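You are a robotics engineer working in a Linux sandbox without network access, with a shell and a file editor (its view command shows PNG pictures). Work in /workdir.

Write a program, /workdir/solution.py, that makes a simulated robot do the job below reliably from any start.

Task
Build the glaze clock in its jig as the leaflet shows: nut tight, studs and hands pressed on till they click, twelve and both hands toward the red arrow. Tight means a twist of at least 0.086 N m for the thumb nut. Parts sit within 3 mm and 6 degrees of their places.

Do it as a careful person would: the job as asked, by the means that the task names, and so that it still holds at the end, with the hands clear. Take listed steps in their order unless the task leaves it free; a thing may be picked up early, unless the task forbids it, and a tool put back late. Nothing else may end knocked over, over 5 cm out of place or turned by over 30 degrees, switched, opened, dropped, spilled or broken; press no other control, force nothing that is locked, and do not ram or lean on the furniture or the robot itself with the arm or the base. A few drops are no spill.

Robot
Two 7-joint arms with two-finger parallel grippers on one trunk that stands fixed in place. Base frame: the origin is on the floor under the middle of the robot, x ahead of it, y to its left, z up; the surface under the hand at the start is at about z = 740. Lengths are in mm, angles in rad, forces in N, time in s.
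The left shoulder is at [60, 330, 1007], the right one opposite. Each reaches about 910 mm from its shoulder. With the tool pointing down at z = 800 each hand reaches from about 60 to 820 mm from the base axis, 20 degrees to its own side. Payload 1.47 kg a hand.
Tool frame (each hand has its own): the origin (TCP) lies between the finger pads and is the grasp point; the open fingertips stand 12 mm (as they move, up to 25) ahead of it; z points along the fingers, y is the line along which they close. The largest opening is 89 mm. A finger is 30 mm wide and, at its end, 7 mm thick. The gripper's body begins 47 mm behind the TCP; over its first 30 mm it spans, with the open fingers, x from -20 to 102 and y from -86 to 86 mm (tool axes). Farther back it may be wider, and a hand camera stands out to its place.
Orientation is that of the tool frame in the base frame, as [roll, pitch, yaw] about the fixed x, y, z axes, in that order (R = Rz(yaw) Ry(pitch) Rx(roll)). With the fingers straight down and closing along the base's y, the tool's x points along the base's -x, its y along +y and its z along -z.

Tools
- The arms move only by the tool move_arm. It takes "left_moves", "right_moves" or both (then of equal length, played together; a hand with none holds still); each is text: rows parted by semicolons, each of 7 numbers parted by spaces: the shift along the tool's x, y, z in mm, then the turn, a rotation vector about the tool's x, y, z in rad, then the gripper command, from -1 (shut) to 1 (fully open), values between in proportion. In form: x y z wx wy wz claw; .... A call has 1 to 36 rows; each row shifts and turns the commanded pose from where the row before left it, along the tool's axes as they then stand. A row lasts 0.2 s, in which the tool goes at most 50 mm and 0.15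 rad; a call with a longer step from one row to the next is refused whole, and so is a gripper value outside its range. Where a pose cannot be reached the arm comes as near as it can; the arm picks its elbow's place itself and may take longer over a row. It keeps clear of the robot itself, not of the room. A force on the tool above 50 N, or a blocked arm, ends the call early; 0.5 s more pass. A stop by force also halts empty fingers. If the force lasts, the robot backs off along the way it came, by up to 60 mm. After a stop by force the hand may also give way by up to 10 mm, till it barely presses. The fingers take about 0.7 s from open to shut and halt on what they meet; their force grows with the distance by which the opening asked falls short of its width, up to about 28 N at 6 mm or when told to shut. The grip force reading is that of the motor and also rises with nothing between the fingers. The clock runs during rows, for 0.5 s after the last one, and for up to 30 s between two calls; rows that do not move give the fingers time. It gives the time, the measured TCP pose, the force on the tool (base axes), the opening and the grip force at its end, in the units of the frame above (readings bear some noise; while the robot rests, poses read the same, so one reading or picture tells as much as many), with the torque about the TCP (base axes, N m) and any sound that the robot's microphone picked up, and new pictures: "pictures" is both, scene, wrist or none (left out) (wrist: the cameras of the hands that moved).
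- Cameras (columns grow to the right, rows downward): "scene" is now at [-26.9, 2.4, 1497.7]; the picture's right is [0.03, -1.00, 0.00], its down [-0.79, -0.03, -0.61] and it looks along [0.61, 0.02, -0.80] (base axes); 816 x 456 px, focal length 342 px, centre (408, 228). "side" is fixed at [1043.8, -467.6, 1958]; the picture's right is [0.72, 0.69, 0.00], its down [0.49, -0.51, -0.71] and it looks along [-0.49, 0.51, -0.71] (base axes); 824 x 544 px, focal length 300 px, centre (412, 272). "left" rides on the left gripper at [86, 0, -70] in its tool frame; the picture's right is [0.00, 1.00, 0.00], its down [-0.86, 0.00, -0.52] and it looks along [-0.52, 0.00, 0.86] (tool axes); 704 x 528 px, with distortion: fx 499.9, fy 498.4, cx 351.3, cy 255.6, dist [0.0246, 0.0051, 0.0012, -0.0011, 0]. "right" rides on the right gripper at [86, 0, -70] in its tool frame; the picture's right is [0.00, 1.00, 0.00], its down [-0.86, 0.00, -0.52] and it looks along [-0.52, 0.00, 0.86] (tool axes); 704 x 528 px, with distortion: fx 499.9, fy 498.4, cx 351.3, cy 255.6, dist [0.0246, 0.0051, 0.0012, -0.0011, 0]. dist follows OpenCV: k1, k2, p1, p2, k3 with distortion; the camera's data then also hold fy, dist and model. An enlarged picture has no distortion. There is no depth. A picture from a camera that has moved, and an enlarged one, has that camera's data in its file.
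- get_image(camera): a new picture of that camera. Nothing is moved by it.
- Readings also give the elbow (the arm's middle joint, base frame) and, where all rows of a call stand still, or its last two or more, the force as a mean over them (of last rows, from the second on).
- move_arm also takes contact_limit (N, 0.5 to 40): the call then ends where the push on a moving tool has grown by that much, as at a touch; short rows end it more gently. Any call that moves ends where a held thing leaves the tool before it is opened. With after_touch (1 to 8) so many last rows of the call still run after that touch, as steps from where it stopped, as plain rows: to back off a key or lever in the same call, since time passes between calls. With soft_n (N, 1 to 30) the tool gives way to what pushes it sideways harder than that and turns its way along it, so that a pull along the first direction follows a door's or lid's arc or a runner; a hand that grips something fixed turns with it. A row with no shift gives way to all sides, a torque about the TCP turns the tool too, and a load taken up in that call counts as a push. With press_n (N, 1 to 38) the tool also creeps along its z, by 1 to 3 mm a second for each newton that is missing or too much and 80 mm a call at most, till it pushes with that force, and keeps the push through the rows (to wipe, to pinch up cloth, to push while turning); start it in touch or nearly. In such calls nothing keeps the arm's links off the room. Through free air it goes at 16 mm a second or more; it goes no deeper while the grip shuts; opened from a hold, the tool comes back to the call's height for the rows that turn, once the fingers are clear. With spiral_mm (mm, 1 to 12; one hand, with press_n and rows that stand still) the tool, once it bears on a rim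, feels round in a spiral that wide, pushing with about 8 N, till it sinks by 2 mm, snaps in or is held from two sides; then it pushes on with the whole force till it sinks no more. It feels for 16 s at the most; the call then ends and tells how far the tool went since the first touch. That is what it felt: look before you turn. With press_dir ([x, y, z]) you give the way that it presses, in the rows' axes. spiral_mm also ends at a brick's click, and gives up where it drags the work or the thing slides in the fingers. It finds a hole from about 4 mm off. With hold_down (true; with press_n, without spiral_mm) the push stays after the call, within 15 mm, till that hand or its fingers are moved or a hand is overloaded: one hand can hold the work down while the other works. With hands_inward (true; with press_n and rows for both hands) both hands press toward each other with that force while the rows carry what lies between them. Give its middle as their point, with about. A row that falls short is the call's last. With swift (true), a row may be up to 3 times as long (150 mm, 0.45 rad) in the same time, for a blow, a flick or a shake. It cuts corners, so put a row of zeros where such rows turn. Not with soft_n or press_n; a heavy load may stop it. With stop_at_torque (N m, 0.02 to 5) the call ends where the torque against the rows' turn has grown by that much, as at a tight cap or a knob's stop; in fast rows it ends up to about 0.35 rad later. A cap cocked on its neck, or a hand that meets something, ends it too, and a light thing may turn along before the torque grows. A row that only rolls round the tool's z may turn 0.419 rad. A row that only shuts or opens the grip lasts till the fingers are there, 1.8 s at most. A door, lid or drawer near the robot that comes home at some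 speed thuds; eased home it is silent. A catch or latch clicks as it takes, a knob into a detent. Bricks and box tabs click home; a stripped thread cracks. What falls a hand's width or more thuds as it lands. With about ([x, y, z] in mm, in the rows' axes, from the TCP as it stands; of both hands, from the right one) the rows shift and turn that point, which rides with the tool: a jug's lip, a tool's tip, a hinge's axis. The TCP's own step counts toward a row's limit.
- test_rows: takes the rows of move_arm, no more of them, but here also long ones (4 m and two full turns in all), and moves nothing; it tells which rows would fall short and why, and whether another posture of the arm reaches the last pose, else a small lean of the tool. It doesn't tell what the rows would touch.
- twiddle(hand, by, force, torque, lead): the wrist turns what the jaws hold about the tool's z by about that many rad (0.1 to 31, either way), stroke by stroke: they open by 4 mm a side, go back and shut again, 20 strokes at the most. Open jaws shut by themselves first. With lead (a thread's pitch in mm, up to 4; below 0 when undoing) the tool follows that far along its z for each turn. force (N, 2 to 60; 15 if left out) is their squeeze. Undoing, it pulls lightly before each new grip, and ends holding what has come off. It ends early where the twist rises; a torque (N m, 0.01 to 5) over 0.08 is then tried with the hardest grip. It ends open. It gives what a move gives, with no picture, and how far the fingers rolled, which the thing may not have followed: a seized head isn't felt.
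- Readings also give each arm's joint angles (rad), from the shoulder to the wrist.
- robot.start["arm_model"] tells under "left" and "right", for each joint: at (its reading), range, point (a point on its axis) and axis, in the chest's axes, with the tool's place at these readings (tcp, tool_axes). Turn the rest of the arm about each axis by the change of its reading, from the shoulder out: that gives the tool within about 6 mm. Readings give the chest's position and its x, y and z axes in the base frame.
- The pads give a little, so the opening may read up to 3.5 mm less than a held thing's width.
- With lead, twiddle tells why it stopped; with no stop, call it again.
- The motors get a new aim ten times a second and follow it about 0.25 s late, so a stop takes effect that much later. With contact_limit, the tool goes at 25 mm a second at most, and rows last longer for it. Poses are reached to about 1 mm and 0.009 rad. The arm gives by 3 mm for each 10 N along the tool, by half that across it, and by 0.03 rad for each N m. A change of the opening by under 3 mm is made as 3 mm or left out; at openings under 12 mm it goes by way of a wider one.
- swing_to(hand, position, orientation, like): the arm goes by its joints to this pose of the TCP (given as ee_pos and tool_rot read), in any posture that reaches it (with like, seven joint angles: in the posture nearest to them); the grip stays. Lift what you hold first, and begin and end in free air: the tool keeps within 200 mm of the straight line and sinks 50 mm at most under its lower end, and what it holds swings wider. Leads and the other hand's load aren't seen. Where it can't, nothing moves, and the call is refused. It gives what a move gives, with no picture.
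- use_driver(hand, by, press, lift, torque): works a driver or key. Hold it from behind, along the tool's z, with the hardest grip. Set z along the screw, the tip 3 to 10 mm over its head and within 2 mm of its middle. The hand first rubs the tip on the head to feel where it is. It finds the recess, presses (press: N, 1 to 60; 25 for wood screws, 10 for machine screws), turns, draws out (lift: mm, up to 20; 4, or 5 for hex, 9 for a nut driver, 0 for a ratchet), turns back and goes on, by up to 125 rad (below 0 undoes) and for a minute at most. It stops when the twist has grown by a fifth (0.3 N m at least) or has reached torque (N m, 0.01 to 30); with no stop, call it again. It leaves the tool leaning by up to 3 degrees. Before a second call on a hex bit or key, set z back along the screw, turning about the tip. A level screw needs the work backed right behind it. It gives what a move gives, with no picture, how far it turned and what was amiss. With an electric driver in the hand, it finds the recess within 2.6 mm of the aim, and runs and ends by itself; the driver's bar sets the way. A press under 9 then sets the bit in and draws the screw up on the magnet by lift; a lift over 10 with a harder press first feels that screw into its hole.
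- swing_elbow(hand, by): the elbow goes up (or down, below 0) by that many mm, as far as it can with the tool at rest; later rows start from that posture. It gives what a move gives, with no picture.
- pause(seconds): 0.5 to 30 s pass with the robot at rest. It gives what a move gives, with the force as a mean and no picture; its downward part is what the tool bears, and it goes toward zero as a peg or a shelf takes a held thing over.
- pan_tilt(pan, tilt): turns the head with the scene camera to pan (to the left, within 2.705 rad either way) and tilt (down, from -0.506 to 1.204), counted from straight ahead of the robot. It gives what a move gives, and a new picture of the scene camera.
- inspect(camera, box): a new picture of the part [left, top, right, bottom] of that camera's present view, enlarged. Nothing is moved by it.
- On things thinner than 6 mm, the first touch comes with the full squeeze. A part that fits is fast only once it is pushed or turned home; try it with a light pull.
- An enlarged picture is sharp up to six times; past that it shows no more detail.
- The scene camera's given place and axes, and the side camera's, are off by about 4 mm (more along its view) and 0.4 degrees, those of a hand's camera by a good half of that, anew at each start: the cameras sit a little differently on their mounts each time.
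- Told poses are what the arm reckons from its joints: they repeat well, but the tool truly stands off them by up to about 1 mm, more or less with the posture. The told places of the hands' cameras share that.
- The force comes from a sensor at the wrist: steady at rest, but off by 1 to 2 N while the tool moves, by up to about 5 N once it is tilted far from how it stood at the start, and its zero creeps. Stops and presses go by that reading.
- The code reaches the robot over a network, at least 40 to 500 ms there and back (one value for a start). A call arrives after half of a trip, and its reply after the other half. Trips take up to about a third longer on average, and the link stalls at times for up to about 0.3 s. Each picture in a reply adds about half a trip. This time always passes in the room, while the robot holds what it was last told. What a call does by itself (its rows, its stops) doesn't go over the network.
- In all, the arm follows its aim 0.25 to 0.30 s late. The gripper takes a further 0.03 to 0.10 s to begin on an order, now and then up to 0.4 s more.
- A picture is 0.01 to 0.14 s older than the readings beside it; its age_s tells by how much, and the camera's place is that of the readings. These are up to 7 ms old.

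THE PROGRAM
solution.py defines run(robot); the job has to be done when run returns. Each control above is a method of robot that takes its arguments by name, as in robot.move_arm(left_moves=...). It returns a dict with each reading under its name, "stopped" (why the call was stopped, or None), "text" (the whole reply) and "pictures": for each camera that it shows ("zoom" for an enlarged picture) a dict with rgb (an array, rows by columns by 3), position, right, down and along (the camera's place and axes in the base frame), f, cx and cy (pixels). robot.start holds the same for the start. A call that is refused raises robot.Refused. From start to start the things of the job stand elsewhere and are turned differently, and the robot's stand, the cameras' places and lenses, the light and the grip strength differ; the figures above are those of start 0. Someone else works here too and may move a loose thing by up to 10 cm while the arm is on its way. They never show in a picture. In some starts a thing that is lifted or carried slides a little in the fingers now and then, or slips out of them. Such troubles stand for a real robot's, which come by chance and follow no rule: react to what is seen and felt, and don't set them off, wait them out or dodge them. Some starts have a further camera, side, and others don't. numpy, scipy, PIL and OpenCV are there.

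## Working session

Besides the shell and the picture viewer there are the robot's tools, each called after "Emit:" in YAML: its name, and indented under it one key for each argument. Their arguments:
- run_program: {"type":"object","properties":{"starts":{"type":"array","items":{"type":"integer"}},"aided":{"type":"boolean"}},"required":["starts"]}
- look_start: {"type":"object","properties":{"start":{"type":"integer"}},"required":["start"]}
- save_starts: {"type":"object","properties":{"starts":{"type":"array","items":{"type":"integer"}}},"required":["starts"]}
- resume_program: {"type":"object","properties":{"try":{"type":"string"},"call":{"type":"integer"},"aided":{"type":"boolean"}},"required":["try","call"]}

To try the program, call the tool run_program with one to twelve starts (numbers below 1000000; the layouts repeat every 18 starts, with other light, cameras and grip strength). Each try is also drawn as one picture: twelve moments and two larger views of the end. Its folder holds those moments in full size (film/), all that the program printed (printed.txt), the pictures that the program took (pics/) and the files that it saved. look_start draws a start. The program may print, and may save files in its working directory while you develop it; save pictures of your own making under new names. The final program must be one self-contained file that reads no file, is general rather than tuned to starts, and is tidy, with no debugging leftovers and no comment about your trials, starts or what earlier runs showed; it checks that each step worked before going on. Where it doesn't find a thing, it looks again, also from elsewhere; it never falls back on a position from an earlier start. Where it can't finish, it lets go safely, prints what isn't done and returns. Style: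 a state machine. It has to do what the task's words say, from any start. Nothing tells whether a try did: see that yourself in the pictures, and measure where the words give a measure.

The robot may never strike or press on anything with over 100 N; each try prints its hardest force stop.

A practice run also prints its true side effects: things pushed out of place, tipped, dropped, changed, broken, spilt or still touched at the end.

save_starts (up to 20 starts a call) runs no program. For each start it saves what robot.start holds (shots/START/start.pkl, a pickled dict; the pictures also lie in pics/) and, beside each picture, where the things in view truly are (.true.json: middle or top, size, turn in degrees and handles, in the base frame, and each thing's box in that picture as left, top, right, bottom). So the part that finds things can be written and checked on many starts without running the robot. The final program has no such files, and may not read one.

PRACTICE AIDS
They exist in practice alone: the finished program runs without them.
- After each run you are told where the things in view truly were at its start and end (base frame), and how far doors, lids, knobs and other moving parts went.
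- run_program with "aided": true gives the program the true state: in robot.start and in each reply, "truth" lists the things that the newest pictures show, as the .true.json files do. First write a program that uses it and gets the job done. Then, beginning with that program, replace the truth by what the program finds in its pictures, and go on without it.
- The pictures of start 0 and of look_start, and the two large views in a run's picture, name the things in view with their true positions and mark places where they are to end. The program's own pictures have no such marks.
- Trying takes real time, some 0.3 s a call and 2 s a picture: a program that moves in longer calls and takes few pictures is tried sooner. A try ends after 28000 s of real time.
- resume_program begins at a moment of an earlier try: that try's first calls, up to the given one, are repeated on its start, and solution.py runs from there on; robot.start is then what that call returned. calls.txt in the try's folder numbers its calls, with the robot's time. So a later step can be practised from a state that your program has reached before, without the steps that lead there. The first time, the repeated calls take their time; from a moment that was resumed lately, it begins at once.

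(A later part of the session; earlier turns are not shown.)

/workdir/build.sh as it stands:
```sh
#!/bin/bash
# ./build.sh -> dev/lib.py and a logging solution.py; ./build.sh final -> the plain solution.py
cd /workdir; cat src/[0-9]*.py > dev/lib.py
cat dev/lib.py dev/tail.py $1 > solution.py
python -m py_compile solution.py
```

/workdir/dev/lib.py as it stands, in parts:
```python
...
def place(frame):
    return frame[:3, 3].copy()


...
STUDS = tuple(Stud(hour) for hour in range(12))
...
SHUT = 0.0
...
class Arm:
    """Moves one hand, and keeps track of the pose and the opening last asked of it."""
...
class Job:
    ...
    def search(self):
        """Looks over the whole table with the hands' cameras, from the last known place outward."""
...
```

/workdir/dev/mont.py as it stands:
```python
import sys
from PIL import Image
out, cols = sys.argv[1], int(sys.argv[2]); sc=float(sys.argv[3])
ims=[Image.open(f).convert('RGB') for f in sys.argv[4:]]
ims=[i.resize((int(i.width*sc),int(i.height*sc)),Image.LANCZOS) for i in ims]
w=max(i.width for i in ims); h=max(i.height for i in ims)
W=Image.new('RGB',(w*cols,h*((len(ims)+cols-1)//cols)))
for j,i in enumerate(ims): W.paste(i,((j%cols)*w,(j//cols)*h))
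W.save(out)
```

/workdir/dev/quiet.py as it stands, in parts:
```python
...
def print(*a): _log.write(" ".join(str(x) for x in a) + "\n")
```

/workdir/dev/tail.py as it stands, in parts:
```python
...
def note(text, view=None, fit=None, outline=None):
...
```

Emit:
run_program:
  starts: [48,39,45,50,51,52,53,54]

```text
start 48: the program ran to its end; ended at 1429 s after 775 calls; force stops 0; side effects: none; picture: runs/012_start48/film.png
truly, at the start (base frame, mm): clock movement middle [508.0, 25.0, 765.0], turned -153.0 degrees; clock face middle [629.0, 391.0, 750.0], turned 20.0 degrees; brass washer middle [526.0, -156.0, 759.0], turned -84.0 degrees; thumb nut middle [531.0, -202.0, 762.0], turned -84.0 degrees; hour stud middle [684.0, -67.0, 748.0], turned -10.0 degrees; hour stud middle [447.0, -207.0, 748.0], turned -62.0 degrees; hour stud middle [562.0, -53.0, 748.0], turned 13.0 degrees; hour stud middle [594.0, -98.0, 748.0], turned -19.0 degrees; hour stud middle [695.0, 148.0, 748.0], turned -19.0 degrees; hour stud middle [689.0, -381.0, 748.0], turned -17.0 degrees; hour stud middle [560.0, -109.0, 750.0], turned -76.0 degrees; hour stud middle [806.0, -213.0, 748.0], turned 35.0 degrees; hour stud middle [578.0, 226.0, 748.0], turned 5.0 degrees; hour stud middle [651.0, -71.0, 748.0], turned 4.0 degrees; hour stud middle [783.0, 58.0, 748.0], turned 13.0 degrees; hour stud middle [794.0, -35.0, 748.0], turned -98.0 degrees
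truly, at the end (base frame, mm): clock movement middle [674.0, 50.0, 777.0], turned -89.0 degrees; clock face middle [665.0, 49.0, 778.0], turned -89.0 degrees; brass washer middle [665.0, 49.0, 775.0], turned -62.0 degrees; thumb nut middle [665.0, 50.0, 780.0], turned -132.0 degrees; hour stud middle [726.0, 50.0, 779.0], turned 78.0 degrees; hour stud middle [718.0, 20.0, 779.0], turned 55.0 degrees; hour stud middle [696.0, -3.0, 779.0], turned -119.0 degrees; hour stud middle [666.0, -11.0, 779.0], turned -4.0 degrees; hour stud middle [635.0, -4.0, 779.0], turned 140.0 degrees; hour stud middle [613.0, 18.0, 779.0], turned 9.0 degrees; hour stud middle [604.0, 49.0, 779.0], turned 68.0 degrees; hour stud middle [612.0, 79.0, 779.0], turned 36.0 degrees; hour stud middle [634.0, 102.0, 779.0], turned 37.0 degrees; hour stud middle [664.0, 110.0, 779.0], turned -5.0 degrees; hour stud middle [695.0, 103.0, 779.0], turned 130.0 degrees; hour stud middle [718.0, 81.0, 779.0], turned -173.0 degrees
The clock is built.

start 39: the program ran to its end; ended at 1158 s after 653 calls; force stops 0; side effects: none; picture: runs/012_start39/film.png
truly, at the start (base frame, mm): clock movement middle [395.0, 215.0, 765.0], turned 12.0 degrees; clock face middle [582.0, 185.0, 750.0], turned -99.0 degrees; brass washer middle [475.0, -176.0, 759.0], turned -90.0 degrees; thumb nut middle [475.0, -222.0, 762.0], turned -90.0 degrees; hour stud middle [617.0, -452.0, 748.0], turned 44.0 degrees; hour stud middle [350.0, -374.0, 748.0], turned 147.0 degrees; hour stud middle [563.0, -379.0, 748.0], turned 60.0 degrees; hour stud middle [697.0, -3.0, 748.0], turned 139.0 degrees; hour stud middle [555.0, -208.0, 748.0], turned -145.0 degrees; hour stud middle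 [660.0, -429.0, 748.0], turned -28.0 degrees; hour stud middle [417.0, -364.0, 748.0], turned -26.0 degrees; hour stud middle [385.0, -179.0, 748.0], turned 17.0 degrees; hour stud middle [433.0, -124.0, 748.0], turned 137.0 degrees; hour stud middle [488.0, -110.0, 748.0], turned 24.0 degrees; hour stud middle [722.0, -252.0, 748.0], turned 106.0 degrees; hour stud middle [372.0, -106.0, 748.0], turned -29.0 degrees
truly, at the end (base frame, mm): clock movement middle [574.0, 0.0, 777.0], turned -89.0 degrees; clock face middle [565.0, -1.0, 778.0], turned -90.0 degrees; brass washer middle [566.0, 0.0, 775.0], turned -80.0 degrees; thumb nut middle [565.0, 0.0, 780.0], turned -79.0 degrees; hour stud middle [626.0, -1.0, 779.0], turned 82.0 degrees; hour stud middle [618.0, -31.0, 779.0], turned 73.0 degrees; hour stud middle [596.0, -53.0, 779.0], turned 17.0 degrees; hour stud middle [565.0, -62.0, 779.0], turned -27.0 degrees; hour stud middle [535.0, -54.0, 779.0], turned -129.0 degrees; hour stud middle [512.0, -31.0, 779.0], turned 109.0 degrees; hour stud middle [504.0, -1.0, 779.0], turned 82.0 degrees; hour stud middle [512.0, 30.0, 779.0], turned 36.0 degrees; hour stud middle [535.0, 52.0, 779.0], turned 21.0 degrees; hour stud middle [565.0, 60.0, 779.0], turned -13.0 degrees; hour stud middle [596.0, 52.0, 779.0], turned 137.0 degrees; hour stud middle [618.0, 30.0, 779.0], turned 93.0 degrees
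The clock is built.

start 45: the program ran to its end; ended at 1222 s after 698 calls; force stops 0; side effects: none; picture: runs/012_start45/film.png
truly, at the start (base frame, mm): clock movement middle [410.0, 145.0, 765.0], turned 11.0 degrees; clock face middle [512.0, 356.0, 750.0], turned 131.0 degrees; brass washer middle [469.0, -135.0, 759.0], turned -93.0 degrees; thumb nut middle [467.0, -181.0, 762.0], turned -93.0 degrees; hour stud middle [394.0, -3.0, 748.0], turned 177.0 degrees; hour stud middle [696.0, 155.0, 748.0], turned 110.0 degrees; hour stud middle [384.0, -232.0, 748.0], turned 78.0 degrees; hour stud middle [375.0, -134.0, 748.0], turned -49.0 degrees; hour stud middle [591.0, -45.0, 748.0], turned 168.0 degrees; hour stud middle [484.0, -328.0, 748.0], turned -16.0 degrees; hour stud middle [393.0, -54.0, 748.0], turned -60.0 degrees; hour stud middle [397.0, -359.0, 748.0], turned -101.0 degrees; hour stud middle [597.0, -383.0, 748.0], turned 26.0 degrees; hour stud middle [713.0, -197.0, 748.0], turned -56.0 degrees; hour stud middle [665.0, -48.0, 748.0], turned -123.0 degrees; hour stud middle [466.0, -39.0, 748.0], turned 15.0 degrees
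truly, at the end (base frame, mm): clock movement middle [574.0, 50.0, 777.0], turned -89.0 degrees; clock face middle [565.0, 50.0, 778.0], turned -89.0 degrees; brass washer middle [565.0, 50.0, 775.0], turned -81.0 degrees; thumb nut middle [565.0, 50.0, 780.0], turned -93.0 degrees; hour stud middle [626.0, 51.0, 779.0], turned 79.0 degrees; hour stud middle [618.0, 20.0, 779.0], turned 50.0 degrees; hour stud middle [596.0, -2.0, 779.0], turned 38.0 degrees; hour stud middle [565.0, -11.0, 779.0], turned -11.0 degrees; hour stud middle [535.0, -3.0, 779.0], turned 101.0 degrees; hour stud middle [512.0, 19.0, 779.0], turned 108.0 degrees; hour stud middle [504.0, 49.0, 779.0], turned 96.0 degrees; hour stud middle [511.0, 80.0, 779.0], turned 48.0 degrees; hour stud middle [533.0, 103.0, 779.0], turned 15.0 degrees; hour stud middle [563.0, 111.0, 779.0], turned 43.0 degrees; hour stud middle [594.0, 103.0, 779.0], turned 140.0 degrees; hour stud middle [617.0, 81.0, 779.0], turned -169.0 degrees
The clock is built.

start 50: the program ran to its end; ended at 1255 s after 721 calls; force stops 0; side effects: none; picture: runs/012_start50/film.png
truly, at the start (base frame, mm): clock movement middle [452.0, 277.0, 765.0], turned 172.0 degrees; clock face middle [663.0, 502.0, 750.0], turned -179.0 degrees; brass washer middle [525.0, 24.0, 759.0], turned -90.0 degrees; thumb nut middle [525.0, -22.0, 762.0], turned -90.0 degrees; hour stud middle [752.0, 230.0, 748.0], turned 136.0 degrees; hour stud middle [502.0, 281.0, 748.0], turned -90.0 degrees; hour stud middle [460.0, -158.0, 748.0], turned 42.0 degrees; hour stud middle [537.0, 61.0, 748.0], turned -34.0 degrees; hour stud middle [638.0, -222.0, 751.0], turned 87.0 degrees; hour stud middle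 [761.0, -78.0, 748.0], turned 66.0 degrees; hour stud middle [644.0, -191.0, 748.0], turned -84.0 degrees; hour stud middle [773.0, -120.0, 749.0], turned -36.0 degrees; hour stud middle [455.0, 167.0, 748.0], turned 81.0 degrees; hour stud middle [404.0, 18.0, 748.0], turned 7.0 degrees; hour stud middle [773.0, 45.0, 748.0], turned 75.0 degrees; hour stud middle [704.0, -167.0, 748.0], turned 118.0 degrees
truly, at the end (base frame, mm): clock movement middle [624.0, 200.0, 777.0], turned -89.0 degrees; clock face middle [615.0, 200.0, 778.0], turned -90.0 degrees; brass washer middle [614.0, 201.0, 775.0], turned -89.0 degrees; thumb nut middle [615.0, 200.0, 780.0], turned -79.0 degrees; hour stud middle [676.0, 200.0, 779.0], turned 78.0 degrees; hour stud middle [667.0, 170.0, 779.0], turned 51.0 degrees; hour stud middle [645.0, 147.0, 779.0], turned 42.0 degrees; hour stud middle [614.0, 139.0, 779.0], turned -11.0 degrees; hour stud middle [584.0, 148.0, 779.0], turned 104.0 degrees; hour stud middle [562.0, 170.0, 779.0], turned 124.0 degrees; hour stud middle [554.0, 201.0, 779.0], turned 156.0 degrees; hour stud middle [562.0, 231.0, 779.0], turned 75.0 degrees; hour stud middle [584.0, 253.0, 779.0], turned 33.0 degrees; hour stud middle [615.0, 261.0, 779.0], turned 25.0 degrees; hour stud middle [645.0, 253.0, 779.0], turned 144.0 degrees; hour stud middle [668.0, 231.0, 779.0], turned 133.0 degrees
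The clock is built.

start 51: the program ran to its end; ended at 1359 s after 717 calls; force stops 0; side effects: none; picture: runs/012_start51/film.png
truly, at the start (base frame, mm): clock movement middle [508.0, 154.0, 765.0], turned 96.0 degrees; clock face middle [572.0, 396.0, 750.0], turned -174.0 degrees; brass washer middle [512.0, -114.0, 759.0], turned -85.0 degrees; thumb nut middle [517.0, -160.0, 762.0], turned -85.0 degrees; hour stud middle [756.0, -282.0, 748.0], turned 128.0 degrees; hour stud middle [489.0, 62.0, 748.0], turned -100.0 degrees; hour stud middle [444.0, -79.0, 748.0], turned 9.0 degrees; hour stud middle [533.0, -310.0, 748.0], turned 43.0 degrees; hour stud middle [447.0, -269.0, 748.0], turned -173.0 degrees; hour stud middle [409.0, -184.0, 748.0], turned 131.0 degrees; hour stud middle [642.0, -396.0, 748.0], turned -26.0 degrees; hour stud middle [605.0, -34.0, 748.0], turned -54.0 degrees; hour stud middle [638.0, 142.0, 748.0], turned -133.0 degrees; hour stud middle [652.0, -70.0, 748.0], turned -115.0 degrees; hour stud middle [764.0, -194.0, 748.0], turned -97.0 degrees; hour stud middle [718.0, -79.0, 748.0], turned 151.0 degrees
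truly, at the end (base frame, mm): clock movement middle [625.0, 49.0, 777.0], turned -90.0 degrees; clock face middle [615.0, 49.0, 778.0], turned -91.0 degrees; brass washer middle [616.0, 49.0, 775.0], turned -79.0 degrees; thumb nut middle [616.0, 49.0, 780.0], turned -81.0 degrees; hour stud middle [676.0, 48.0, 779.0], turned 83.0 degrees; hour stud middle [667.0, 18.0, 779.0], turned -76.0 degrees; hour stud middle [645.0, -4.0, 779.0], turned 18.0 degrees; hour stud middle [614.0, -12.0, 779.0], turned 6.0 degrees; hour stud middle [584.0, -3.0, 779.0], turned 158.0 degrees; hour stud middle [562.0, 20.0, 779.0], turned 132.0 degrees; hour stud middle [554.0, 51.0, 779.0], turned 78.0 degrees; hour stud middle [563.0, 81.0, 779.0], turned 63.0 degrees; hour stud middle [586.0, 103.0, 779.0], turned 33.0 degrees; hour stud middle [617.0, 110.0, 779.0], turned 21.0 degrees; hour stud middle [647.0, 101.0, 779.0], turned 155.0 degrees; hour stud middle [669.0, 79.0, 779.0], turned 125.0 degrees
The clock is built.

start 52: the program ran to its end; ended at 1395 s after 691 calls; force stops 0; side effects: none; picture: runs/012_start52/film.png
truly, at the start (base frame, mm): clock movement middle [406.0, 18.0, 765.0], turned -102.0 degrees; clock face middle [469.0, 235.0, 750.0], turned 14.0 degrees; brass washer middle [472.0, -177.0, 759.0], turned -92.0 degrees; thumb nut middle [471.0, -223.0, 762.0], turned -92.0 degrees; hour stud middle [674.0, -382.0, 748.0], turned -43.0 degrees; hour stud middle [420.0, -73.0, 748.0], turned 8.0 degrees; hour stud middle [418.0, -97.0, 748.0], turned 142.0 degrees; hour stud middle [579.0, -413.0, 748.0], turned -118.0 degrees; hour stud middle [421.0, -365.0, 748.0], turned 8.0 degrees; hour stud middle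 [591.0, -84.0, 750.0], turned -96.0 degrees; hour stud middle [615.0, -84.0, 748.0], turned 101.0 degrees; hour stud middle [370.0, -61.0, 748.0], turned 147.0 degrees; hour stud middle [525.0, -138.0, 748.0], turned -111.0 degrees; hour stud middle [549.0, -104.0, 748.0], turned -142.0 degrees; hour stud middle [362.0, -251.0, 748.0], turned -69.0 degrees; hour stud middle [662.0, -130.0, 750.0], turned -167.0 degrees
truly, at the end (base frame, mm): clock movement middle [574.0, 0.0, 777.0], turned -89.0 degrees; clock face middle [564.0, 0.0, 778.0], turned -91.0 degrees; brass washer middle [565.0, 0.0, 775.0], turned -152.0 degrees; thumb nut middle [565.0, 0.0, 780.0], turned -85.0 degrees; hour stud middle [625.0, -2.0, 779.0], turned 101.0 degrees; hour stud middle [616.0, -32.0, 779.0], turned 48.0 degrees; hour stud middle [593.0, -54.0, 779.0], turned 23.0 degrees; hour stud middle [563.0, -61.0, 779.0], turned 9.0 degrees; hour stud middle [532.0, -52.0, 779.0], turned -36.0 degrees; hour stud middle [511.0, -30.0, 779.0], turned -73.0 degrees; hour stud middle [503.0, 1.0, 779.0], turned -148.0 degrees; hour stud middle [512.0, 31.0, 779.0], turned 14.0 degrees; hour stud middle [535.0, 53.0, 779.0], turned 41.0 degrees; hour stud middle [565.0, 61.0, 779.0], turned -9.0 degrees; hour stud middle [596.0, 52.0, 779.0], turned 142.0 degrees; hour stud middle [618.0, 29.0, 779.0], turned 140.0 degrees
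The clock is built.

start 53: the program ran to its end; ended at 1223 s after 661 calls; force stops 0; side effects: none; picture: runs/012_start53/film.png
truly, at the start (base frame, mm): clock movement middle [357.0, 70.0, 765.0], turned -70.0 degrees; clock face middle [437.0, 328.0, 750.0], turned -141.0 degrees; brass washer middle [425.0, -76.0, 759.0], turned -90.0 degrees; thumb nut middle [425.0, -122.0, 762.0], turned -90.0 degrees; hour stud middle [446.0, -295.0, 750.0], turned -4.0 degrees; hour stud middle [523.0, 10.0, 748.0], turned 105.0 degrees; hour stud middle [635.0, -1.0, 748.0], turned 31.0 degrees; hour stud middle [423.0, -6.0, 748.0], turned -72.0 degrees; hour stud middle [305.0, -167.0, 748.0], turned -118.0 degrees; hour stud middle [475.0, -295.0, 748.0], turned -121.0 degrees; hour stud middle [642.0, -274.0, 748.0], turned 140.0 degrees; hour stud middle [464.0, -15.0, 748.0], turned 48.0 degrees; hour stud middle [628.0, -188.0, 748.0], turned 163.0 degrees; hour stud middle [394.0, 113.0, 748.0], turned -19.0 degrees; hour stud middle [325.0, -115.0, 748.0], turned -148.0 degrees; hour stud middle [291.0, -26.0, 748.0], turned -39.0 degrees
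truly, at the end (base frame, mm): clock movement middle [524.0, 100.0, 777.0], turned -89.0 degrees; clock face middle [515.0, 100.0, 778.0], turned -92.0 degrees; brass washer middle [515.0, 100.0, 775.0], turned -63.0 degrees; thumb nut middle [515.0, 100.0, 780.0], turned -91.0 degrees; hour stud middle [576.0, 97.0, 779.0], turned 63.0 degrees; hour stud middle [567.0, 67.0, 779.0], turned 104.0 degrees; hour stud middle [544.0, 46.0, 779.0], turned 37.0 degrees; hour stud middle [513.0, 39.0, 779.0], turned 3.0 degrees; hour stud middle [483.0, 48.0, 779.0], turned -36.0 degrees; hour stud middle [461.0, 71.0, 779.0], turned 72.0 degrees; hour stud middle [454.0, 102.0, 779.0], turned 83.0 degrees; hour stud middle [463.0, 132.0, 779.0], turned 32.0 degrees; hour stud middle [486.0, 154.0, 779.0], turned 18.0 degrees; hour stud middle [517.0, 161.0, 779.0], turned -49.0 degrees; hour stud middle [547.0, 151.0, 779.0], turned 179.0 degrees; hour stud middle [569.0, 128.0, 779.0], turned 71.0 degrees
The clock is built.

start 54: the program ran to its end; ended at 1178 s after 662 calls; force stops 0; side effects: none; picture: runs/012_start54/film.png
truly, at the start (base frame, mm): clock movement middle [555.0, 107.0, 765.0], turned -121.0 degrees; clock face middle [586.0, 340.0, 750.0], turned 55.0 degrees; brass washer middle [530.0, -213.0, 759.0], turned -95.0 degrees; thumb nut middle [526.0, -259.0, 762.0], turned -95.0 degrees; hour stud middle [678.0, 97.0, 748.0], turned -52.0 degrees; hour stud middle [735.0, -367.0, 748.0], turned -39.0 degrees; hour stud middle [738.0, -327.0, 748.0], turned -161.0 degrees; hour stud middle [684.0, -369.0, 748.0], turned -144.0 degrees; hour stud middle [468.0, 98.0, 748.0], turned -19.0 degrees; hour stud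 middle [570.0, -415.0, 748.0], turned 82.0 degrees; hour stud middle [648.0, -429.0, 748.0], turned -56.0 degrees; hour stud middle [546.0, -136.0, 748.0], turned -74.0 degrees; hour stud middle [493.0, -29.0, 748.0], turned 150.0 degrees; hour stud middle [405.0, -320.0, 748.0], turned 147.0 degrees; hour stud middle [771.0, -129.0, 748.0], turned 87.0 degrees; hour stud middle [524.0, -107.0, 748.0], turned 59.0 degrees
truly, at the end (base frame, mm): clock movement middle [625.0, 0.0, 777.0], turned -90.0 degrees; clock face middle [615.0, 0.0, 778.0], turned -91.0 degrees; brass washer middle [615.0, 1.0, 775.0], turned -80.0 degrees; thumb nut middle [616.0, 0.0, 780.0], turned -86.0 degrees; hour stud middle [676.0, -1.0, 779.0], turned 63.0 degrees; hour stud middle [667.0, -31.0, 779.0], turned 50.0 degrees; hour stud middle [644.0, -53.0, 779.0], turned 40.0 degrees; hour stud middle [614.0, -61.0, 779.0], turned -8.0 degrees; hour stud middle [583.0, -52.0, 779.0], turned -45.0 degrees; hour stud middle [562.0, -29.0, 779.0], turned 141.0 degrees; hour stud middle [554.0, 2.0, 779.0], turned 78.0 degrees; hour stud middle [563.0, 32.0, 779.0], turned 48.0 degrees; hour stud middle [586.0, 54.0, 779.0], turned -108.0 degrees; hour stud middle [616.0, 61.0, 779.0], turned 9.0 degrees; hour stud middle [647.0, 52.0, 779.0], turned 138.0 degrees; hour stud middle [669.0, 30.0, 779.0], turned 88.0 degrees
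The clock is built.
```

```bash
cd /workdir && python dev/sum.py 012 && grep -h "off .*shaft" runs/012_*/log.txt; cp solution.py dev/solution_012.py
```

```text
012_start39 t=1158.2 shifts=5 rubs=11 faceyaw=[0.005]..[0.003] hands=['[0.003, -0.006, -0.003]']
012_start45 t=1221.8 shifts=7 rubs=5 faceyaw=[0.006]..[0.012] hands=['[0.012, -0.001, 0.001]']
  L925 t1041.1 PRESS_HOME brown stud: heard: pop
  L939 t1046.5 PUSH_HOME tan stud
  L963 t1063.8 PUSH_HOME brown stud
012_start48 t=1428.5 shifts=11 rubs=3 faceyaw=[0.006]..[0.014] hands=['[0.014, -0.004, -0.005]']
  L605 t765.0 TAKE_STUD blue stud: the blue stud is no longer where it was
  L613 t770.4 SEARCH blue stud
012_start50 t=1255.4 shifts=8 rubs=3 faceyaw=[0.003]..[-0.006] hands=['[-0.006, -0.005, -0.006]']
012_start51 t=1359.2 shifts=9 rubs=10 faceyaw=[0.002]..[-0.016] hands=['[-0.016, -0.007, -0.004]']
012_start52 t=1394.7 shifts=9 rubs=2 faceyaw=[-0.0]..[-0.021] hands=['[-0.021, -0.004, -0.007]']
  L135 t120.7 TAKE_STUD purple stud: the fingers met something beside the purple stud
  L685 t886.4 TAKE_STUD purple stud: the purple stud is no longer where it was
012_start53 t=1222.7 shifts=6 rubs=8 faceyaw=[-0.022]..[-0.033] hands=['[-0.033, -0.002, -0.009]']
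012_start54 t=1177.6 shifts=5 rubs=3 faceyaw=[0.003]..[-0.019] hands=['[-0.019, 0.0, -0.008]']
      off [ 0.01 -0.45  1.29] [-0.016 -0.01   0.006] shaft 0.76
      off [-0.09 -0.05 -0.25] [-0.013 -0.006  0.003] shaft 0.85
      off [ 0.75  0.64 -0.74] [-0.01  -0.006  0.007] shaft 0.72
      off [0.13 1.19 0.24] [-0.01  -0.013  0.003] shaft 0.86
      off [ 0.71 -1.46  0.2 ] [-0.012 -0.001  0.001] shaft 0.76
      off [ 0.36 -0.02  0.55] [0.003 0.007 0.002] shaft 0.80
      off [ 0.1  -0.68  0.67] [-0.005 -0.005 -0.015] shaft 0.79
      off [ 0.02 -0.94 -0.31] [-0.016 -0.008  0.004] shaft 0.85
```

```bash
cd /workdir && python dev/mont.py /tmp/m.png 4 0.55 runs/012_start*/n*_final.jpg
```

```text
(no output)
```

View /tmp/m.png

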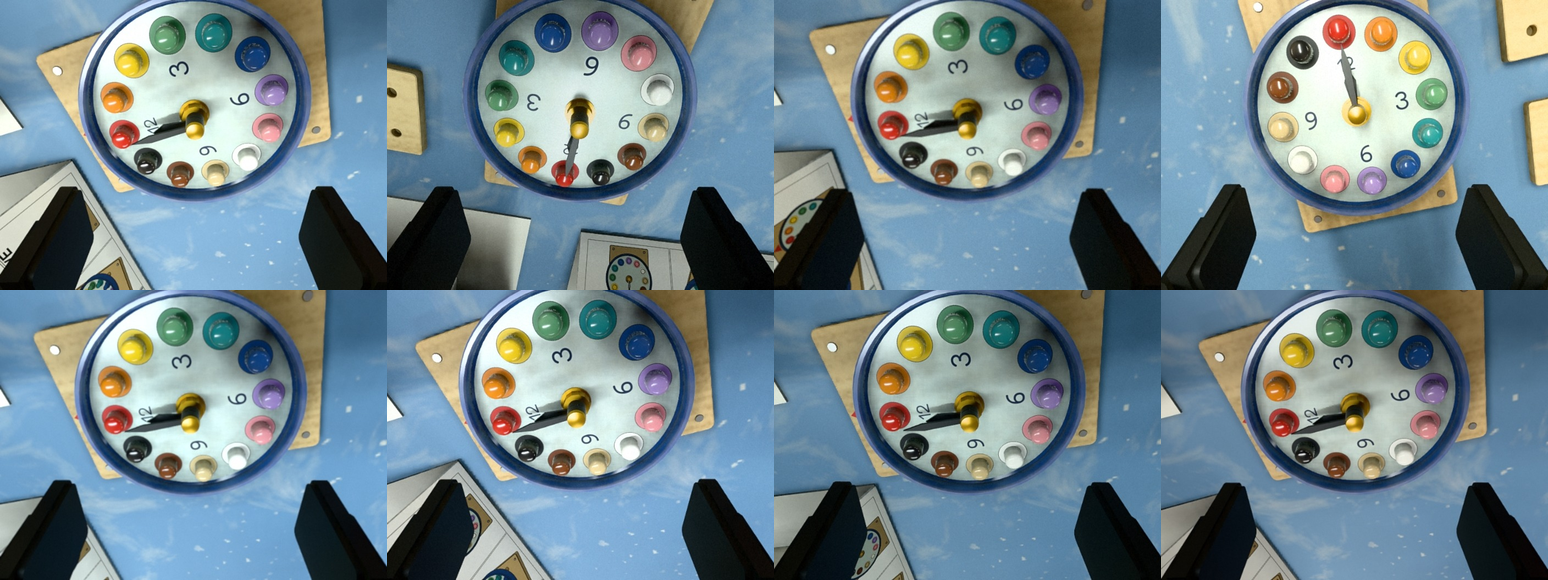

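```bash
cd /workdir && sed -n 908,985p runs/012_start45/log.txt | cut -c1-210; echo; sed -n 118,150p runs/012_start52/log.txt | cut -c1-200; sed -n 672,700p runs/012_start52/log.txt | cut -c1-200
```

```text
== SET_ON brown stud
   1027.1 r move15  p[300.5, -419.8, 960.5] w16.0 F[0.1, 0.0, 0.2] q[0.1, 0.0, 1.2] e16 
   1031.1 l move16  p[592.1, 99.1, 821.4] w15.2 F[-0.7, -0.4, 0.4] q[-0.7, 0.5, 0.9] e88 
   1032.3 l swin {'by': 400} p[591.4, 98.6, 821.1] w15.2 F[-0.5, 0.2, -0.1] q[-0.4, 0.3, 0.9] e49 left hand out of reach, approached as far as the arm can: row 1
n086_held_brown_stud share 0.89/35 at [594.  101.8 792.8]
      held change [-0.82  0.64 -1.22] [-0.     0.022  0.   ]
      face shift [ 0.38 -0.28  0.45] share 0.95/65 yaw 0.022
      shaft [0.55 0.26 0.  ] share 1.00/51
   1033.9 l move1  p[592.3, 99.5, 812.6] w15.2 F[-0.3, 0.0, 0.1] q[-0.4, 0.3, 0.9] e49 
   1035.4 l move4 {'contact_limit': 3} p[592.3, 100.5, 804.7] w15.2 F[-0.3, 0.3, 0.6] q[-0.4, 0.3, 0.9] e49 stopped in row 4 (left hand): the force on the tool changed by as much as was asked; the commanded pos
      seat miss [0.36 0.18 1.92]
== PRESS_HOME brown stud
   1036.7 l move3 {'press_n': 12} p[592.5, 100.4, 804.1] w15.2 F[-3.3, 2.3, 12.6] q[-0.4, 0.3, 0.8] e49 
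   1037.9 l move3 {'press_n': 17} p[592.2, 100.8, 803.2] w15.2 F[-4.6, 3.0, 17.4] q[-0.4, 0.3, 0.8] e50 heard: snap
   1039.1 l move3 {'press_n': 3} p[592.3, 100.8, 803.2] w15.2 F[-0.3, 1.5, 3.3] q[-0.4, 0.3, 0.9] e49 
      seat miss [0.47 0.59 0.44]
   1040.1 l move1  p[591.5, 99.1, 800.9] w18.8 F[0.8, -2.3, 0.0] q[-0.4, 0.3, 0.8] e49 
   1041.1 l move1  p[591.2, 100.7, 846.2] w19.2 F[-0.2, -0.2, 0.3] q[-0.4, 0.3, 0.9] e46 heard: pop
== CHECK_PART brown stud
   1041.9 l move1  p[591.9, 100.4, 852.8] w50.0 F[-0.6, -0.1, 0.1] q[-0.4, 0.3, 1.0] e45 heard: snap
      face shift [0.28 0.53 0.42] share 0.94/112 yaw 0.020
      shaft [0.91 0.51 0.  ] share 0.98/49
n087_check_brown_stud share 0.70/56 at [594.6 103.7 774.7]
      sits [ 0.02  0.07 -0.12] -0.000
== NEXT_PART brown stud
== CHECK_PART tan stud
   1046.5 l move19  p[564.6, 105.9, 853.5] w50.0 F[-0.1, -0.1, 0.5] q[0.0, -0.0, 0.9] e4 
      face shift [-0.85 -0.16 -0.92] share 0.83/110 yaw 0.020
      shaft [ 0.56 -0.63  0.  ] share 0.92/24
n088_check_tan_stud share 0.95/56 at [562.6 110.8 774.7]
      sits [-0.49 -0.18  0.74] -0.000
== PUSH_HOME tan stud
   1048.0 l move1  p[563.3, 111.3, 843.0] w0.0 F[-0.4, 0.0, 0.1] q[0.0, 0.0, 0.9] e0 
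   1048.8 l move1  p[563.7, 110.0, 825.9] w0.0 F[-0.5, 0.2, 0.2] q[0.0, -0.0, 0.8] e0 
   1050.7 l move5 {'contact_limit': 3} p[563.5, 111.0, 813.1] w0.0 F[-0.2, 0.1, 0.4] q[0.0, -0.0, 0.8] e1 stopped in row 5 (left hand): the force on the tool changed by as much as was asked; the commanded pose 
      top at -0.1
   1051.9 l move3 {'press_n': 20} p[563.6, 110.9, 812.8] w0.0 F[-6.0, 3.0, 21.1] q[0.0, -0.0, 0.8] e0 
   1053.1 l move3 {'press_n': 26} p[563.7, 111.0, 812.7] w0.0 F[-7.4, 3.0, 28.4] q[0.0, -0.0, 0.8] e1 
   1054.3 l move3 {'press_n': 32} p[563.7, 111.0, 812.6] w0.0 F[-9.5, 4.5, 34.9] q[0.0, -0.0, 0.8] e1 
   1055.5 l move3 {'press_n': 3} p[563.9, 110.9, 812.9] w0.0 F[-1.3, 0.3, 5.1] q[0.0, -0.0, 0.8] e1 
      top at -0.3
   1057.2 l move1  p[562.6, 111.2, 854.3] w0.0 F[-0.2, -0.3, 0.3] q[0.0, -0.0, 0.9] e1 
== CHECK_PART tan stud
   1059.3 l move1  p[564.5, 105.9, 852.8] w50.0 F[-0.4, -0.2, 0.2] q[0.0, -0.0, 0.9] e1 
      face shift [ 0.05 -0.16 -0.2 ] share 0.87/110 yaw 0.019
      shaft [0.59 0.06 0.  ] share 0.92/25
n089_check_tan_stud share 0.95/56 at [562.7 110.6 774.5]
      sits [-0.47 -0.2   0.77] -0.000
== NEXT_PART tan stud
== CHECK_PART brown stud
   1063.8 l move19  p[591.8, 100.2, 852.8] w50.0 F[-0.6, -0.6, 0.7] q[-0.4, 0.3, 0.9] e44 
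      face shift [0.79 0.2  1.09] share 0.92/111 yaw 0.019
      shaft [0.84 0.46 0.  ] share 0.96/48
n090_check_brown_stud share 0.71/56 at [594.6 103.6 774.8]
      sits [-0.02  0.15 -0.02] -0.000
== PUSH_HOME brown stud
   1065.4 l move1  p[595.0, 103.4, 844.7] w0.0 F[-0.3, 0.0, 0.0] q[-0.4, 0.3, 0.9] e45 
   1066.2 l move1  p[594.9, 102.6, 826.5] w0.0 F[-0.6, -0.4, 0.2] q[-0.4, 0.3, 0.9] e47 
   1068.1 l move5 {'contact_limit': 3} p[593.6, 103.9, 813.3] w0.0 F[-0.5, -0.1, 0.5] q[-0.4, 0.3, 0.9] e47 stopped in row 5 (left hand): the force on the tool changed by as much as was asked; the commanded pos
      top at -0.8
   1069.3 l move3 {'press_n': 20} p[594.1, 103.7, 812.9] w0.0 F[-7.2, 2.7, 20.1] q[-0.4, 0.3, 0.9] e48 
   1070.5 l move3 {'press_n': 26} p[594.2, 103.5, 812.9] w0.0 F[-9.9, 4.0, 28.4] q[-0.4, 0.3, 0.9] e48 
   1071.7 l move3 {'press_n': 32} p[594.4, 103.5, 812.9] w0.0 F[-12.4, 4.5, 35.9] q[-0.4, 0.3, 0.8] e47 
   1072.9 l move3 {'press_n': 3} p[594.4, 103.4, 813.2] w0.0 F[-0.6, 0.7, 4.9] q[-0.4, 0.3, 0.9] e48 
      top at -0.9
   1073.7 l move1  p[593.0, 104.1, 854.0] w0.0 F[-0.8, -0.2, -0.8] q[-0.4, 0.2, 1.0] e44 
== CHECK_PART brown stud
   1075.1 l move1  p[593.5, 100.0, 854.2] w50.4 F[-0.3, 0.1, 0.4] q[-0.4, 0.3, 0.9] e42 
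   1075.9 l move1  p[593.5, 100.0, 854.3] w50.4 F[-0.4, 0.1, 0.5] q[-0.4, 0.3, 0.9] e42 
   1076.8 l move1  p[591.9, 101.4, 852.8] w50.4 F[-0.3, 0.0, -0.2] q[-0.4, 0.3, 1.0] e43 
      face shift [ 0.   -0.1   0.18] share 0.94/111 yaw 0.019
      shaft [0.89 0.48 0.  ] share 0.96/49
n091_check_brown_stud share 0.77/56 at [594.8 103.5 774.9]
      sits [ 0.13  0.12 -0.06] -0.000
== NEXT_PART brown stud
== LOCATE black stud
   1079.5 l move10  p[299.3, 419.3, 959.2] w50.4 F[-0.2, 0.2, -0.2] q[-0.6, -0.5, 1.4] e166 
   1082.2 r move10  p[432.4, -57.7, 827.0] w88.7 F[1.0, 0.4, -0.2] q[0.5, -0.2, 0.2] e15 

== LOCATE purple stud
   102.7 r move10  p[574.3, -97.4, 828.0] w88.7 F[-0.4, 0.1, -0.3] q[0.3, -0.3, 0.3] e31 
      saw purple stud [609.1 -81.2 748. ] axis [ 1.   -0.1  -0.03] merit 0.96 score 1.55
      saw white stud [ 527.5 -138.5  748. ] axis [-0.82  0.57 -0.03] merit 0.90 score 1.08
      saw tan stud [544.  -99.2 748. ] axis [ 0.8  -0.6  -0.03] merit 0.95 score 1.49
      saw black stud [ 659.7 -128.   755.1] axis [ 0.21  0.11 -0.97] merit 0.68 score 1.34
n010_located_purple_stud at [609.1 -81.2 748. ]
== TAKE_STUD purple stud
      grip for purple stud cost 4.6 -> 25.5 room -1.8 right slide 0.0 width 20.7 gap 9 lean 0.75 roll 1.06
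   112.4 r move13  p[613.6, -88.9, 822.0] w58.0 F[-0.4, -0.7, -0.8] q[1.1, -0.2, 0.5] e174 
   114.3 r swin {'by': 400} p[613.7, -88.7, 822.2] w58.0 F[-0.2, -0.4, -0.8] q[0.5, 0.8, 0.6] e49 right hand out of reach, approached as far as the arm can: row 1
   115.5 r move1  p[613.5, -88.3, 801.2] w58.0 F[-0.6, -0.7, -0.9] q[0.5, 0.8, 0.6] e53 
n011_take_purple_stud share 0.59/71 at [609.4 -81.7 748. ]
      moved by [ 0.27 -0.49  0.  ]
   117.2 r move1  p[613.3, -88.3, 800.9] w30.1 F[-0.5, -0.7, -0.7] q[0.5, 0.8, 0.6] e53 
   118.2 r move1  p[614.4, -88.2, 791.9] w30.1 F[-0.1, -0.8, -0.7] q[0.5, 0.8, 0.6] e54 
   120.7 r move7 {'contact_limit': 5.0} p[613.8, -88.5, 773.9] w30.1 F[-0.6, -1.1, -0.8] q[0.5, 0.8, 0.6] e56 stopped in row 7 (right hand): the force on the tool changed by as much as was asked; the 
!! the fingers met something beside the purple stud
== RECOVER purple stud
   121.9 r move1  p[613.8, -88.6, 814.4] w30.1 F[-0.1, -0.7, -0.8] q[0.5, 0.8, 0.7] e52 
== NEXT_PART purple stud
== LOCATE purple stud
   125.5 r move14  p[574.2, -98.3, 828.1] w88.7 F[-0.1, -0.4, -0.3] q[-0.2, 0.2, 0.3] e22 
      saw purple stud [609.3 -81.4 748. ] axis [ 1.   -0.1  -0.03] merit 0.91 score 1.56
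      saw white stud [ 527.8 -138.6  748. ] axis [-0.82  0.57 -0.03] merit 0.91 score 1.04
      saw tan stud [544.2 -99.4 748. ] axis [ 0.8  -0.6  -0.03] merit 0.94 score 1.48
      saw black stud [ 659.8 -128.1  755.1] axis [ 0.21  0.11 -0.97] merit 0.70 score 1.36
n012_located_purple_stud at [609.3 -81.4 748. ]
== TAKE_STUD purple stud
      grip for purple stud cost 1.9 -> 27.6 room -2.5 right slide 0.0 width 20.7 gap 9 lean 0.00 roll 1.07
   134.3 r move10  p[612.9, -90.7, 821.4] w57.7 F[-0.1, -0.1, 0.1] q[-0.0, 0.0, 0.9] e1 
   135.5 r move1  p[612.8, -90.6, 796.9] w57.7 F[-0.1, -0.3, -0.1] q[-0.0, 0.0, 0.9] e1 
n013_take_purple_stud share 0.76/71 at [609.4 -82.3 748. ]
== LOCATE purple stud
   876.1 l move12  p[299.8, 419.7, 959.7] w49.9 F[0.4, -0.3, -1.4] q[-0.6, -0.5, 1.4] e173 
   878.8 l swin  p[299.6, 419.8, 960.4] w49.9 F[0.1, -0.3, -1.1] q[-0.0, -0.0, 1.2] e4 
   881.4 r move9  p[363.4, -176.1, 827.9] w88.7 F[-0.4, -0.6, 0.3] q[0.1, 0.1, 0.2] e8 
      saw purple stud [ 397.9 -159.3  748. ] axis [ 0.71 -0.71 -0.03] merit 0.95 score 1.49
      saw pink stud [371.6 -56.3 748. ] axis [-0.51 -0.86 -0.03] merit 0.95 score 1.83
      saw brown stud [ 362.7 -253.8  748. ] axis [-0.31  0.95 -0.03] merit 0.73 score 0.86
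n062_located_purple_stud at [ 397.9 -159.3  748. ]
== TAKE_STUD purple stud
      grip for purple stud cost -6.0 -> -6.0 room 7.3 right slide 3.6 width 6.8 gap 5 lean 0.00 roll 1.85
   886.4 r move17  p[388.0, -148.9, 796.9] w40.0 F[0.1, -0.2, -0.1] q[-0.1, 0.0, 0.5] e1 
n063_take_purple_stud share 0.01/73 at [ 398.5 -159.6  748. ]
      moved by [ 0.58 -0.38  0.  ]
!! the purple stud is no longer where it was
== RECOVER purple stud
   887.9 r move1  p[386.9, -148.7, 837.1] w40.0 F[-0.1, -0.6, 0.4] q[-0.1, -0.0, 0.7] e4 
== NEXT_PART purple stud
== LOCATE purple stud
   889.7 r move5  p[399.5, -169.4, 836.4] w88.3 F[0.0, -0.5, 0.4] q[-0.1, -0.0, 0.7] e3 
      saw purple stud [ 389.4 -223.1  748. ] axis [-0.99  0.13 -0.03] merit 0.96 score 1.42
      saw brown stud [ 357.2 -252.6  748. ] axis [ 0.79  0.61 -0.03] merit 0.91 score 1.24
n064_located_purple_stud at [ 389.4 -223.1  748. ]
== TAKE_STUD purple stud
      grip for purple stud cost -6.0 -> -6.0 room 7.3 right slide 3.6 width 6.8 gap 5 lean 0.00 roll -0.43
   894.2 r move15  p[403.7, -225.3, 797.5] w39.7 F[-0.3, -0.5, 0.2] q[-0.1, 0.0, 0.5] e1 
n065_take_purple_stud share 0.96/72 at [ 389.3 -223.3  748. ]
      moved by [-0.09 -0.2   0.  ]
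   896.2 r move1  p[403.6, -225.3, 797.7] w11.5 F[-0.1, -0.4, 0.5] q[-0.1, 0.0, 0.5] e1 
   897.2 r move1  p[408.5, -225.9, 787.3] w11.5 F[-0.2, -0.3, 0.4] q[-0.1, 0.0, 0.5] e1 
```

```bash
cd /workdir && cat > /tmp/s.py <<'EOF'
import glob,re,numpy as np
rows=[]
for f in sorted(glob.glob('runs/01[0-2]_*/log.txt')):
    L=open(f).read().split('\n')
    P=lambda l:np.array(eval(re.search(r' p(\[.*?\])',l).group(1)))
    F=lambda l:np.array(eval(re.search(r' F(\[.*?\])',l).group(1)))
    face=None
    for i,l in enumerate(L):
        m=re.search(r'seated_face.* at \[(.*)\]',l)
        if m: face=np.array(list(map(float,m.group(1).split())))
        if l.startswith('== PRESS_HOME') and 'stud' in l:
            j=i
            while 'seat miss' not in L[j]: j+=1
            try:
                a,b,c=P(L[j-1]),P(L[j+1]),P(L[j+2])
            except Exception: continue
            r=(a-face)[:2]; r/=np.linalg.norm(r); t=np.array([-r[1],r[0]])
            rows.append((*( (b-a)[:2]@np.c_[r,t]), (b-a)[2], F(L[j+1])[:2]@t - F(L[j+2])[:2]@t, F(L[j-1])[:2]@t- F(L[j+2])[:2]@t,(c-a)[:2]@t,'pop' in L[j+2] or 'pop' in L[j+1]))
R=np.array(rows,float); print(len(R))
for k,n in enumerate(['radial','tang','z','Ft after','Ft before','tang end']):
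    print(n, np.round(np.percentile(R[:,k],[0,2,10,50,90,98,100]),2))
print(np.round(R[R[:,-1]>0],2)); print(np.round(R[np.abs(R[:,3])>1.0],2))
EOF
python /tmp/s.py
```

```text
236
radial [-2.64 -1.8  -1.05  0.    0.95  1.35  1.97]
tang [-1.58 -0.81 -0.49  0.    0.21  0.63  1.22]
z [-3.4  -3.13 -2.3  -0.7   0.    0.1   0.3 ]
Ft after [-2.6  -2.   -1.19 -0.15  0.25  0.51  0.98]
Ft before [-3.23 -2.2  -1.44 -0.21  0.93  1.42  2.06]
tang end [-1.75 -1.49 -0.87  0.13  1.01  1.45  2.07]
[[-1.88 -0.11 -2.3  -1.88  0.9   0.92  1.  ]]
[[ 1.13  0.12 -1.5  -1.03 -2.07  0.49  0.  ]
 [-1.75  1.08 -0.8  -1.03 -0.45  1.2   0.  ]
 [-1.83 -0.16 -2.1  -1.08 -0.25  0.15  0.  ]
 [-1.72  0.43 -1.4  -1.01 -1.17  0.22  0.  ]
 [ 1.01  0.34 -2.   -2.6  -0.72  0.03  0.  ]
 [-0.09  0.3  -1.   -2.5  -1.5   0.9   0.  ]
 [ 0.6   0.23 -1.4  -1.78 -0.48  1.2   0.  ]
 [ 1.2  -0.14 -2.   -1.63 -0.53  0.43  0.  ]
 [ 0.82  0.58 -1.6  -1.05 -0.03  0.69  0.  ]
 [-0.05  0.09 -0.1  -1.08 -2.03  0.83  0.  ]
 [-1.39 -0.01 -2.1  -1.34  0.42 -0.18  0.  ]
 [ 0.46  0.2  -1.2  -1.14 -1.36  0.88  0.  ]
 [ 0.4  -0.4  -1.6  -2.01 -1.9   0.    0.  ]
 [ 0.89  0.07 -1.4  -1.39 -0.6   0.26  0.  ]
 [ 0.67  0.02 -0.7  -1.24 -0.98 -0.03  0.  ]
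 [ 1.4  -0.04 -1.7  -1.    0.04  0.38  0.  ]
 [ 0.63 -0.09 -1.6  -1.9  -0.38  1.29  0.  ]
 [ 0.56  0.37 -1.1  -1.38 -0.62  1.53  0.  ]
 [ 0.1  -0.   -0.9  -2.   -0.2  -0.1   0.  ]
 [-0.71 -0.17 -1.1  -1.66  1.3   0.01  0.  ]
 [-0.2  -0.1  -1.7  -2.   -0.7   1.2   0.  ]
 [ 1.1   0.69 -1.6  -1.7  -1.79  0.9   0.  ]
 [-1.88 -0.11 -2.3  -1.88  0.9   0.92  1.  ]
 [-0.79 -0.31 -0.8  -1.2  -1.1  -0.33  0.  ]
 [ 0.1   0.1  -0.6  -1.22 -0.85  0.5   0.  ]
 [ 0.2   0.1  -2.   -1.4  -0.09  0.91  0.  ]
 [-1.34 -0.07 -2.8  -1.67 -1.02  0.37  0.  ]
 [ 0.29 -0.29 -1.2  -1.16 -0.07  1.27  0.  ]
 [ 0.86  0.08 -1.8  -2.06 -0.72  0.29  0.  ]
 [ 0.8   0.61 -1.9  -1.28 -1.46  0.76  0.  ]
 [-1.3  -0.14 -2.3  -1.31 -0.67 -0.14  0.  ]
 [ 1.27 -0.16 -1.5  -1.18 -1.49 -0.2   0.  ]
 [-0.94 -0.04 -0.7  -1.38 -2.06  0.74  0.  ]
 [ 1.97  0.06 -3.1  -1.89  0.05 -0.26  0.  ]]
```

```bash
cd /workdir && grep -h "^!!" runs/0{09,10,11,12}_*/log.txt | sed 's/[a-z]* stud/stud/' | cut -c1-110 | sort | uniq -c | sort -rn | head -40; grep -h -o "stopped in row [0-9]* ([a-z]* hand): [a-z ]*" runs/0{07,08,09,10,11,12}_*/log.txt | sed 's/.*): //' | sort | uniq -c; grep -l "thud" runs/*/log.txt; ls runs | tr '\n' ' '
```

```text
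     20 !! the right arm fell short of its goal
     12 !! the left arm fell short of its goal
     10 !! no hand can get at the stud
      8 !! the hole for the stud is out of reach
      7 !! the stud is no longer where it was
      6 !! the face is nowhere to be seen
      6 !! the face does not show where it should
      4 !! the fingers met something beside the stud
      3 !! the face does not show from near
      2 !! the stud does not show from near
      2 !! the movement does not sit in the jig
      2 !! the face does not go into its place
      1 !! the right arm was stopped in row 1 (right hand): the arm was blocked (forearm on something outside); the co
      1 !! the nut does not come tight
      1 !! the movement is no longer where it was
      1 !! the left arm was stopped in row 26 (left hand): the force on the tool passed its limit at 53 N (the reading
      1 !! the face has left the fingers
      2 it sank and bears again
      2 the arm was blocked 
    485 the force on the tool changed by as much as was asked
      2 the force on the tool passed its limit at 
      1 the held thing left the tool
002_start0 003_start0 004_start19 004_start22 004_start24 004_start25 005_start18 005_start20 005_start21 005_start26 005_start27 005_start28 005_start29 005_start30 005_start31 005_start32 005_start33 005_start34 006_start18 006_start27 006_start33 007_start18 007_start19 008_start18 008_start19 008_start20 009_start36 009_start37 009_start38 009_start44 010_start40 010_start43 010_start46 010_start47 010_start48 010_start55 010_start56 010_start62 011_start39 011_start41 011_start42 011_start45 011_start46 011_start48 011_start49 011_start50 012_start39 012_start45 012_start48 012_start50 012_start51 012_start52 012_start53 012_start54 
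```

```bash
cd /workdir && cat > dev/inject.py <<'EOF'


# ---- development only: lets go of parts on the way, to practise the recovery ----
import random
_plan = {}
_play = Arm.play
def _dropping(self, poses, **options):
    load = self.load
    key = load and (load.part.name, self.side if load.part in STUDS else "")
    if load and not options and self.opening == SHUT and key in _plan:
        if _plan[key] < len(poses):
            k = _plan.pop(key)
            if k:
                _play(self, poses[:k])
            note(f"!! ## dropping {key} at {np.round(place(self.tool @ load.held))}")
            self.opening = load.width + 14
            _play(self, [self.aim])
            self.opening = SHUT
            reply = _play(self, [self.aim])
            reply["stopped"] = "stopped: the held thing left the tool"
            return reply
        _plan[key] -= len(poses)
    return _play(self, poses, **options)
Arm.play = _dropping
_run2 = run
def run(robot):
    rng = random.Random(int(robot.start["pictures"]["scene"]["rgb"].sum()))
    make_plan(rng)
    _run2(robot)
EOF
cat > dev/inj_a.py <<'EOF'
def make_plan(rng):
    _plan.update({("movement", ""): rng.randint(1, 16), ("face", ""): rng.randint(1, 40), ("washer", ""): rng.randint(1, 16), ("nut", ""): rng.randint(1, 16)})
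LEAFLET_ORDER = LEAFLET_ORDER[:4]
EOF
sed -i 's/dev\/tail.py \$1/dev\/tail.py "$@"/' build.sh && ./build.sh dev/inject.py dev/inj_a.py
```

```text
(no output)
```

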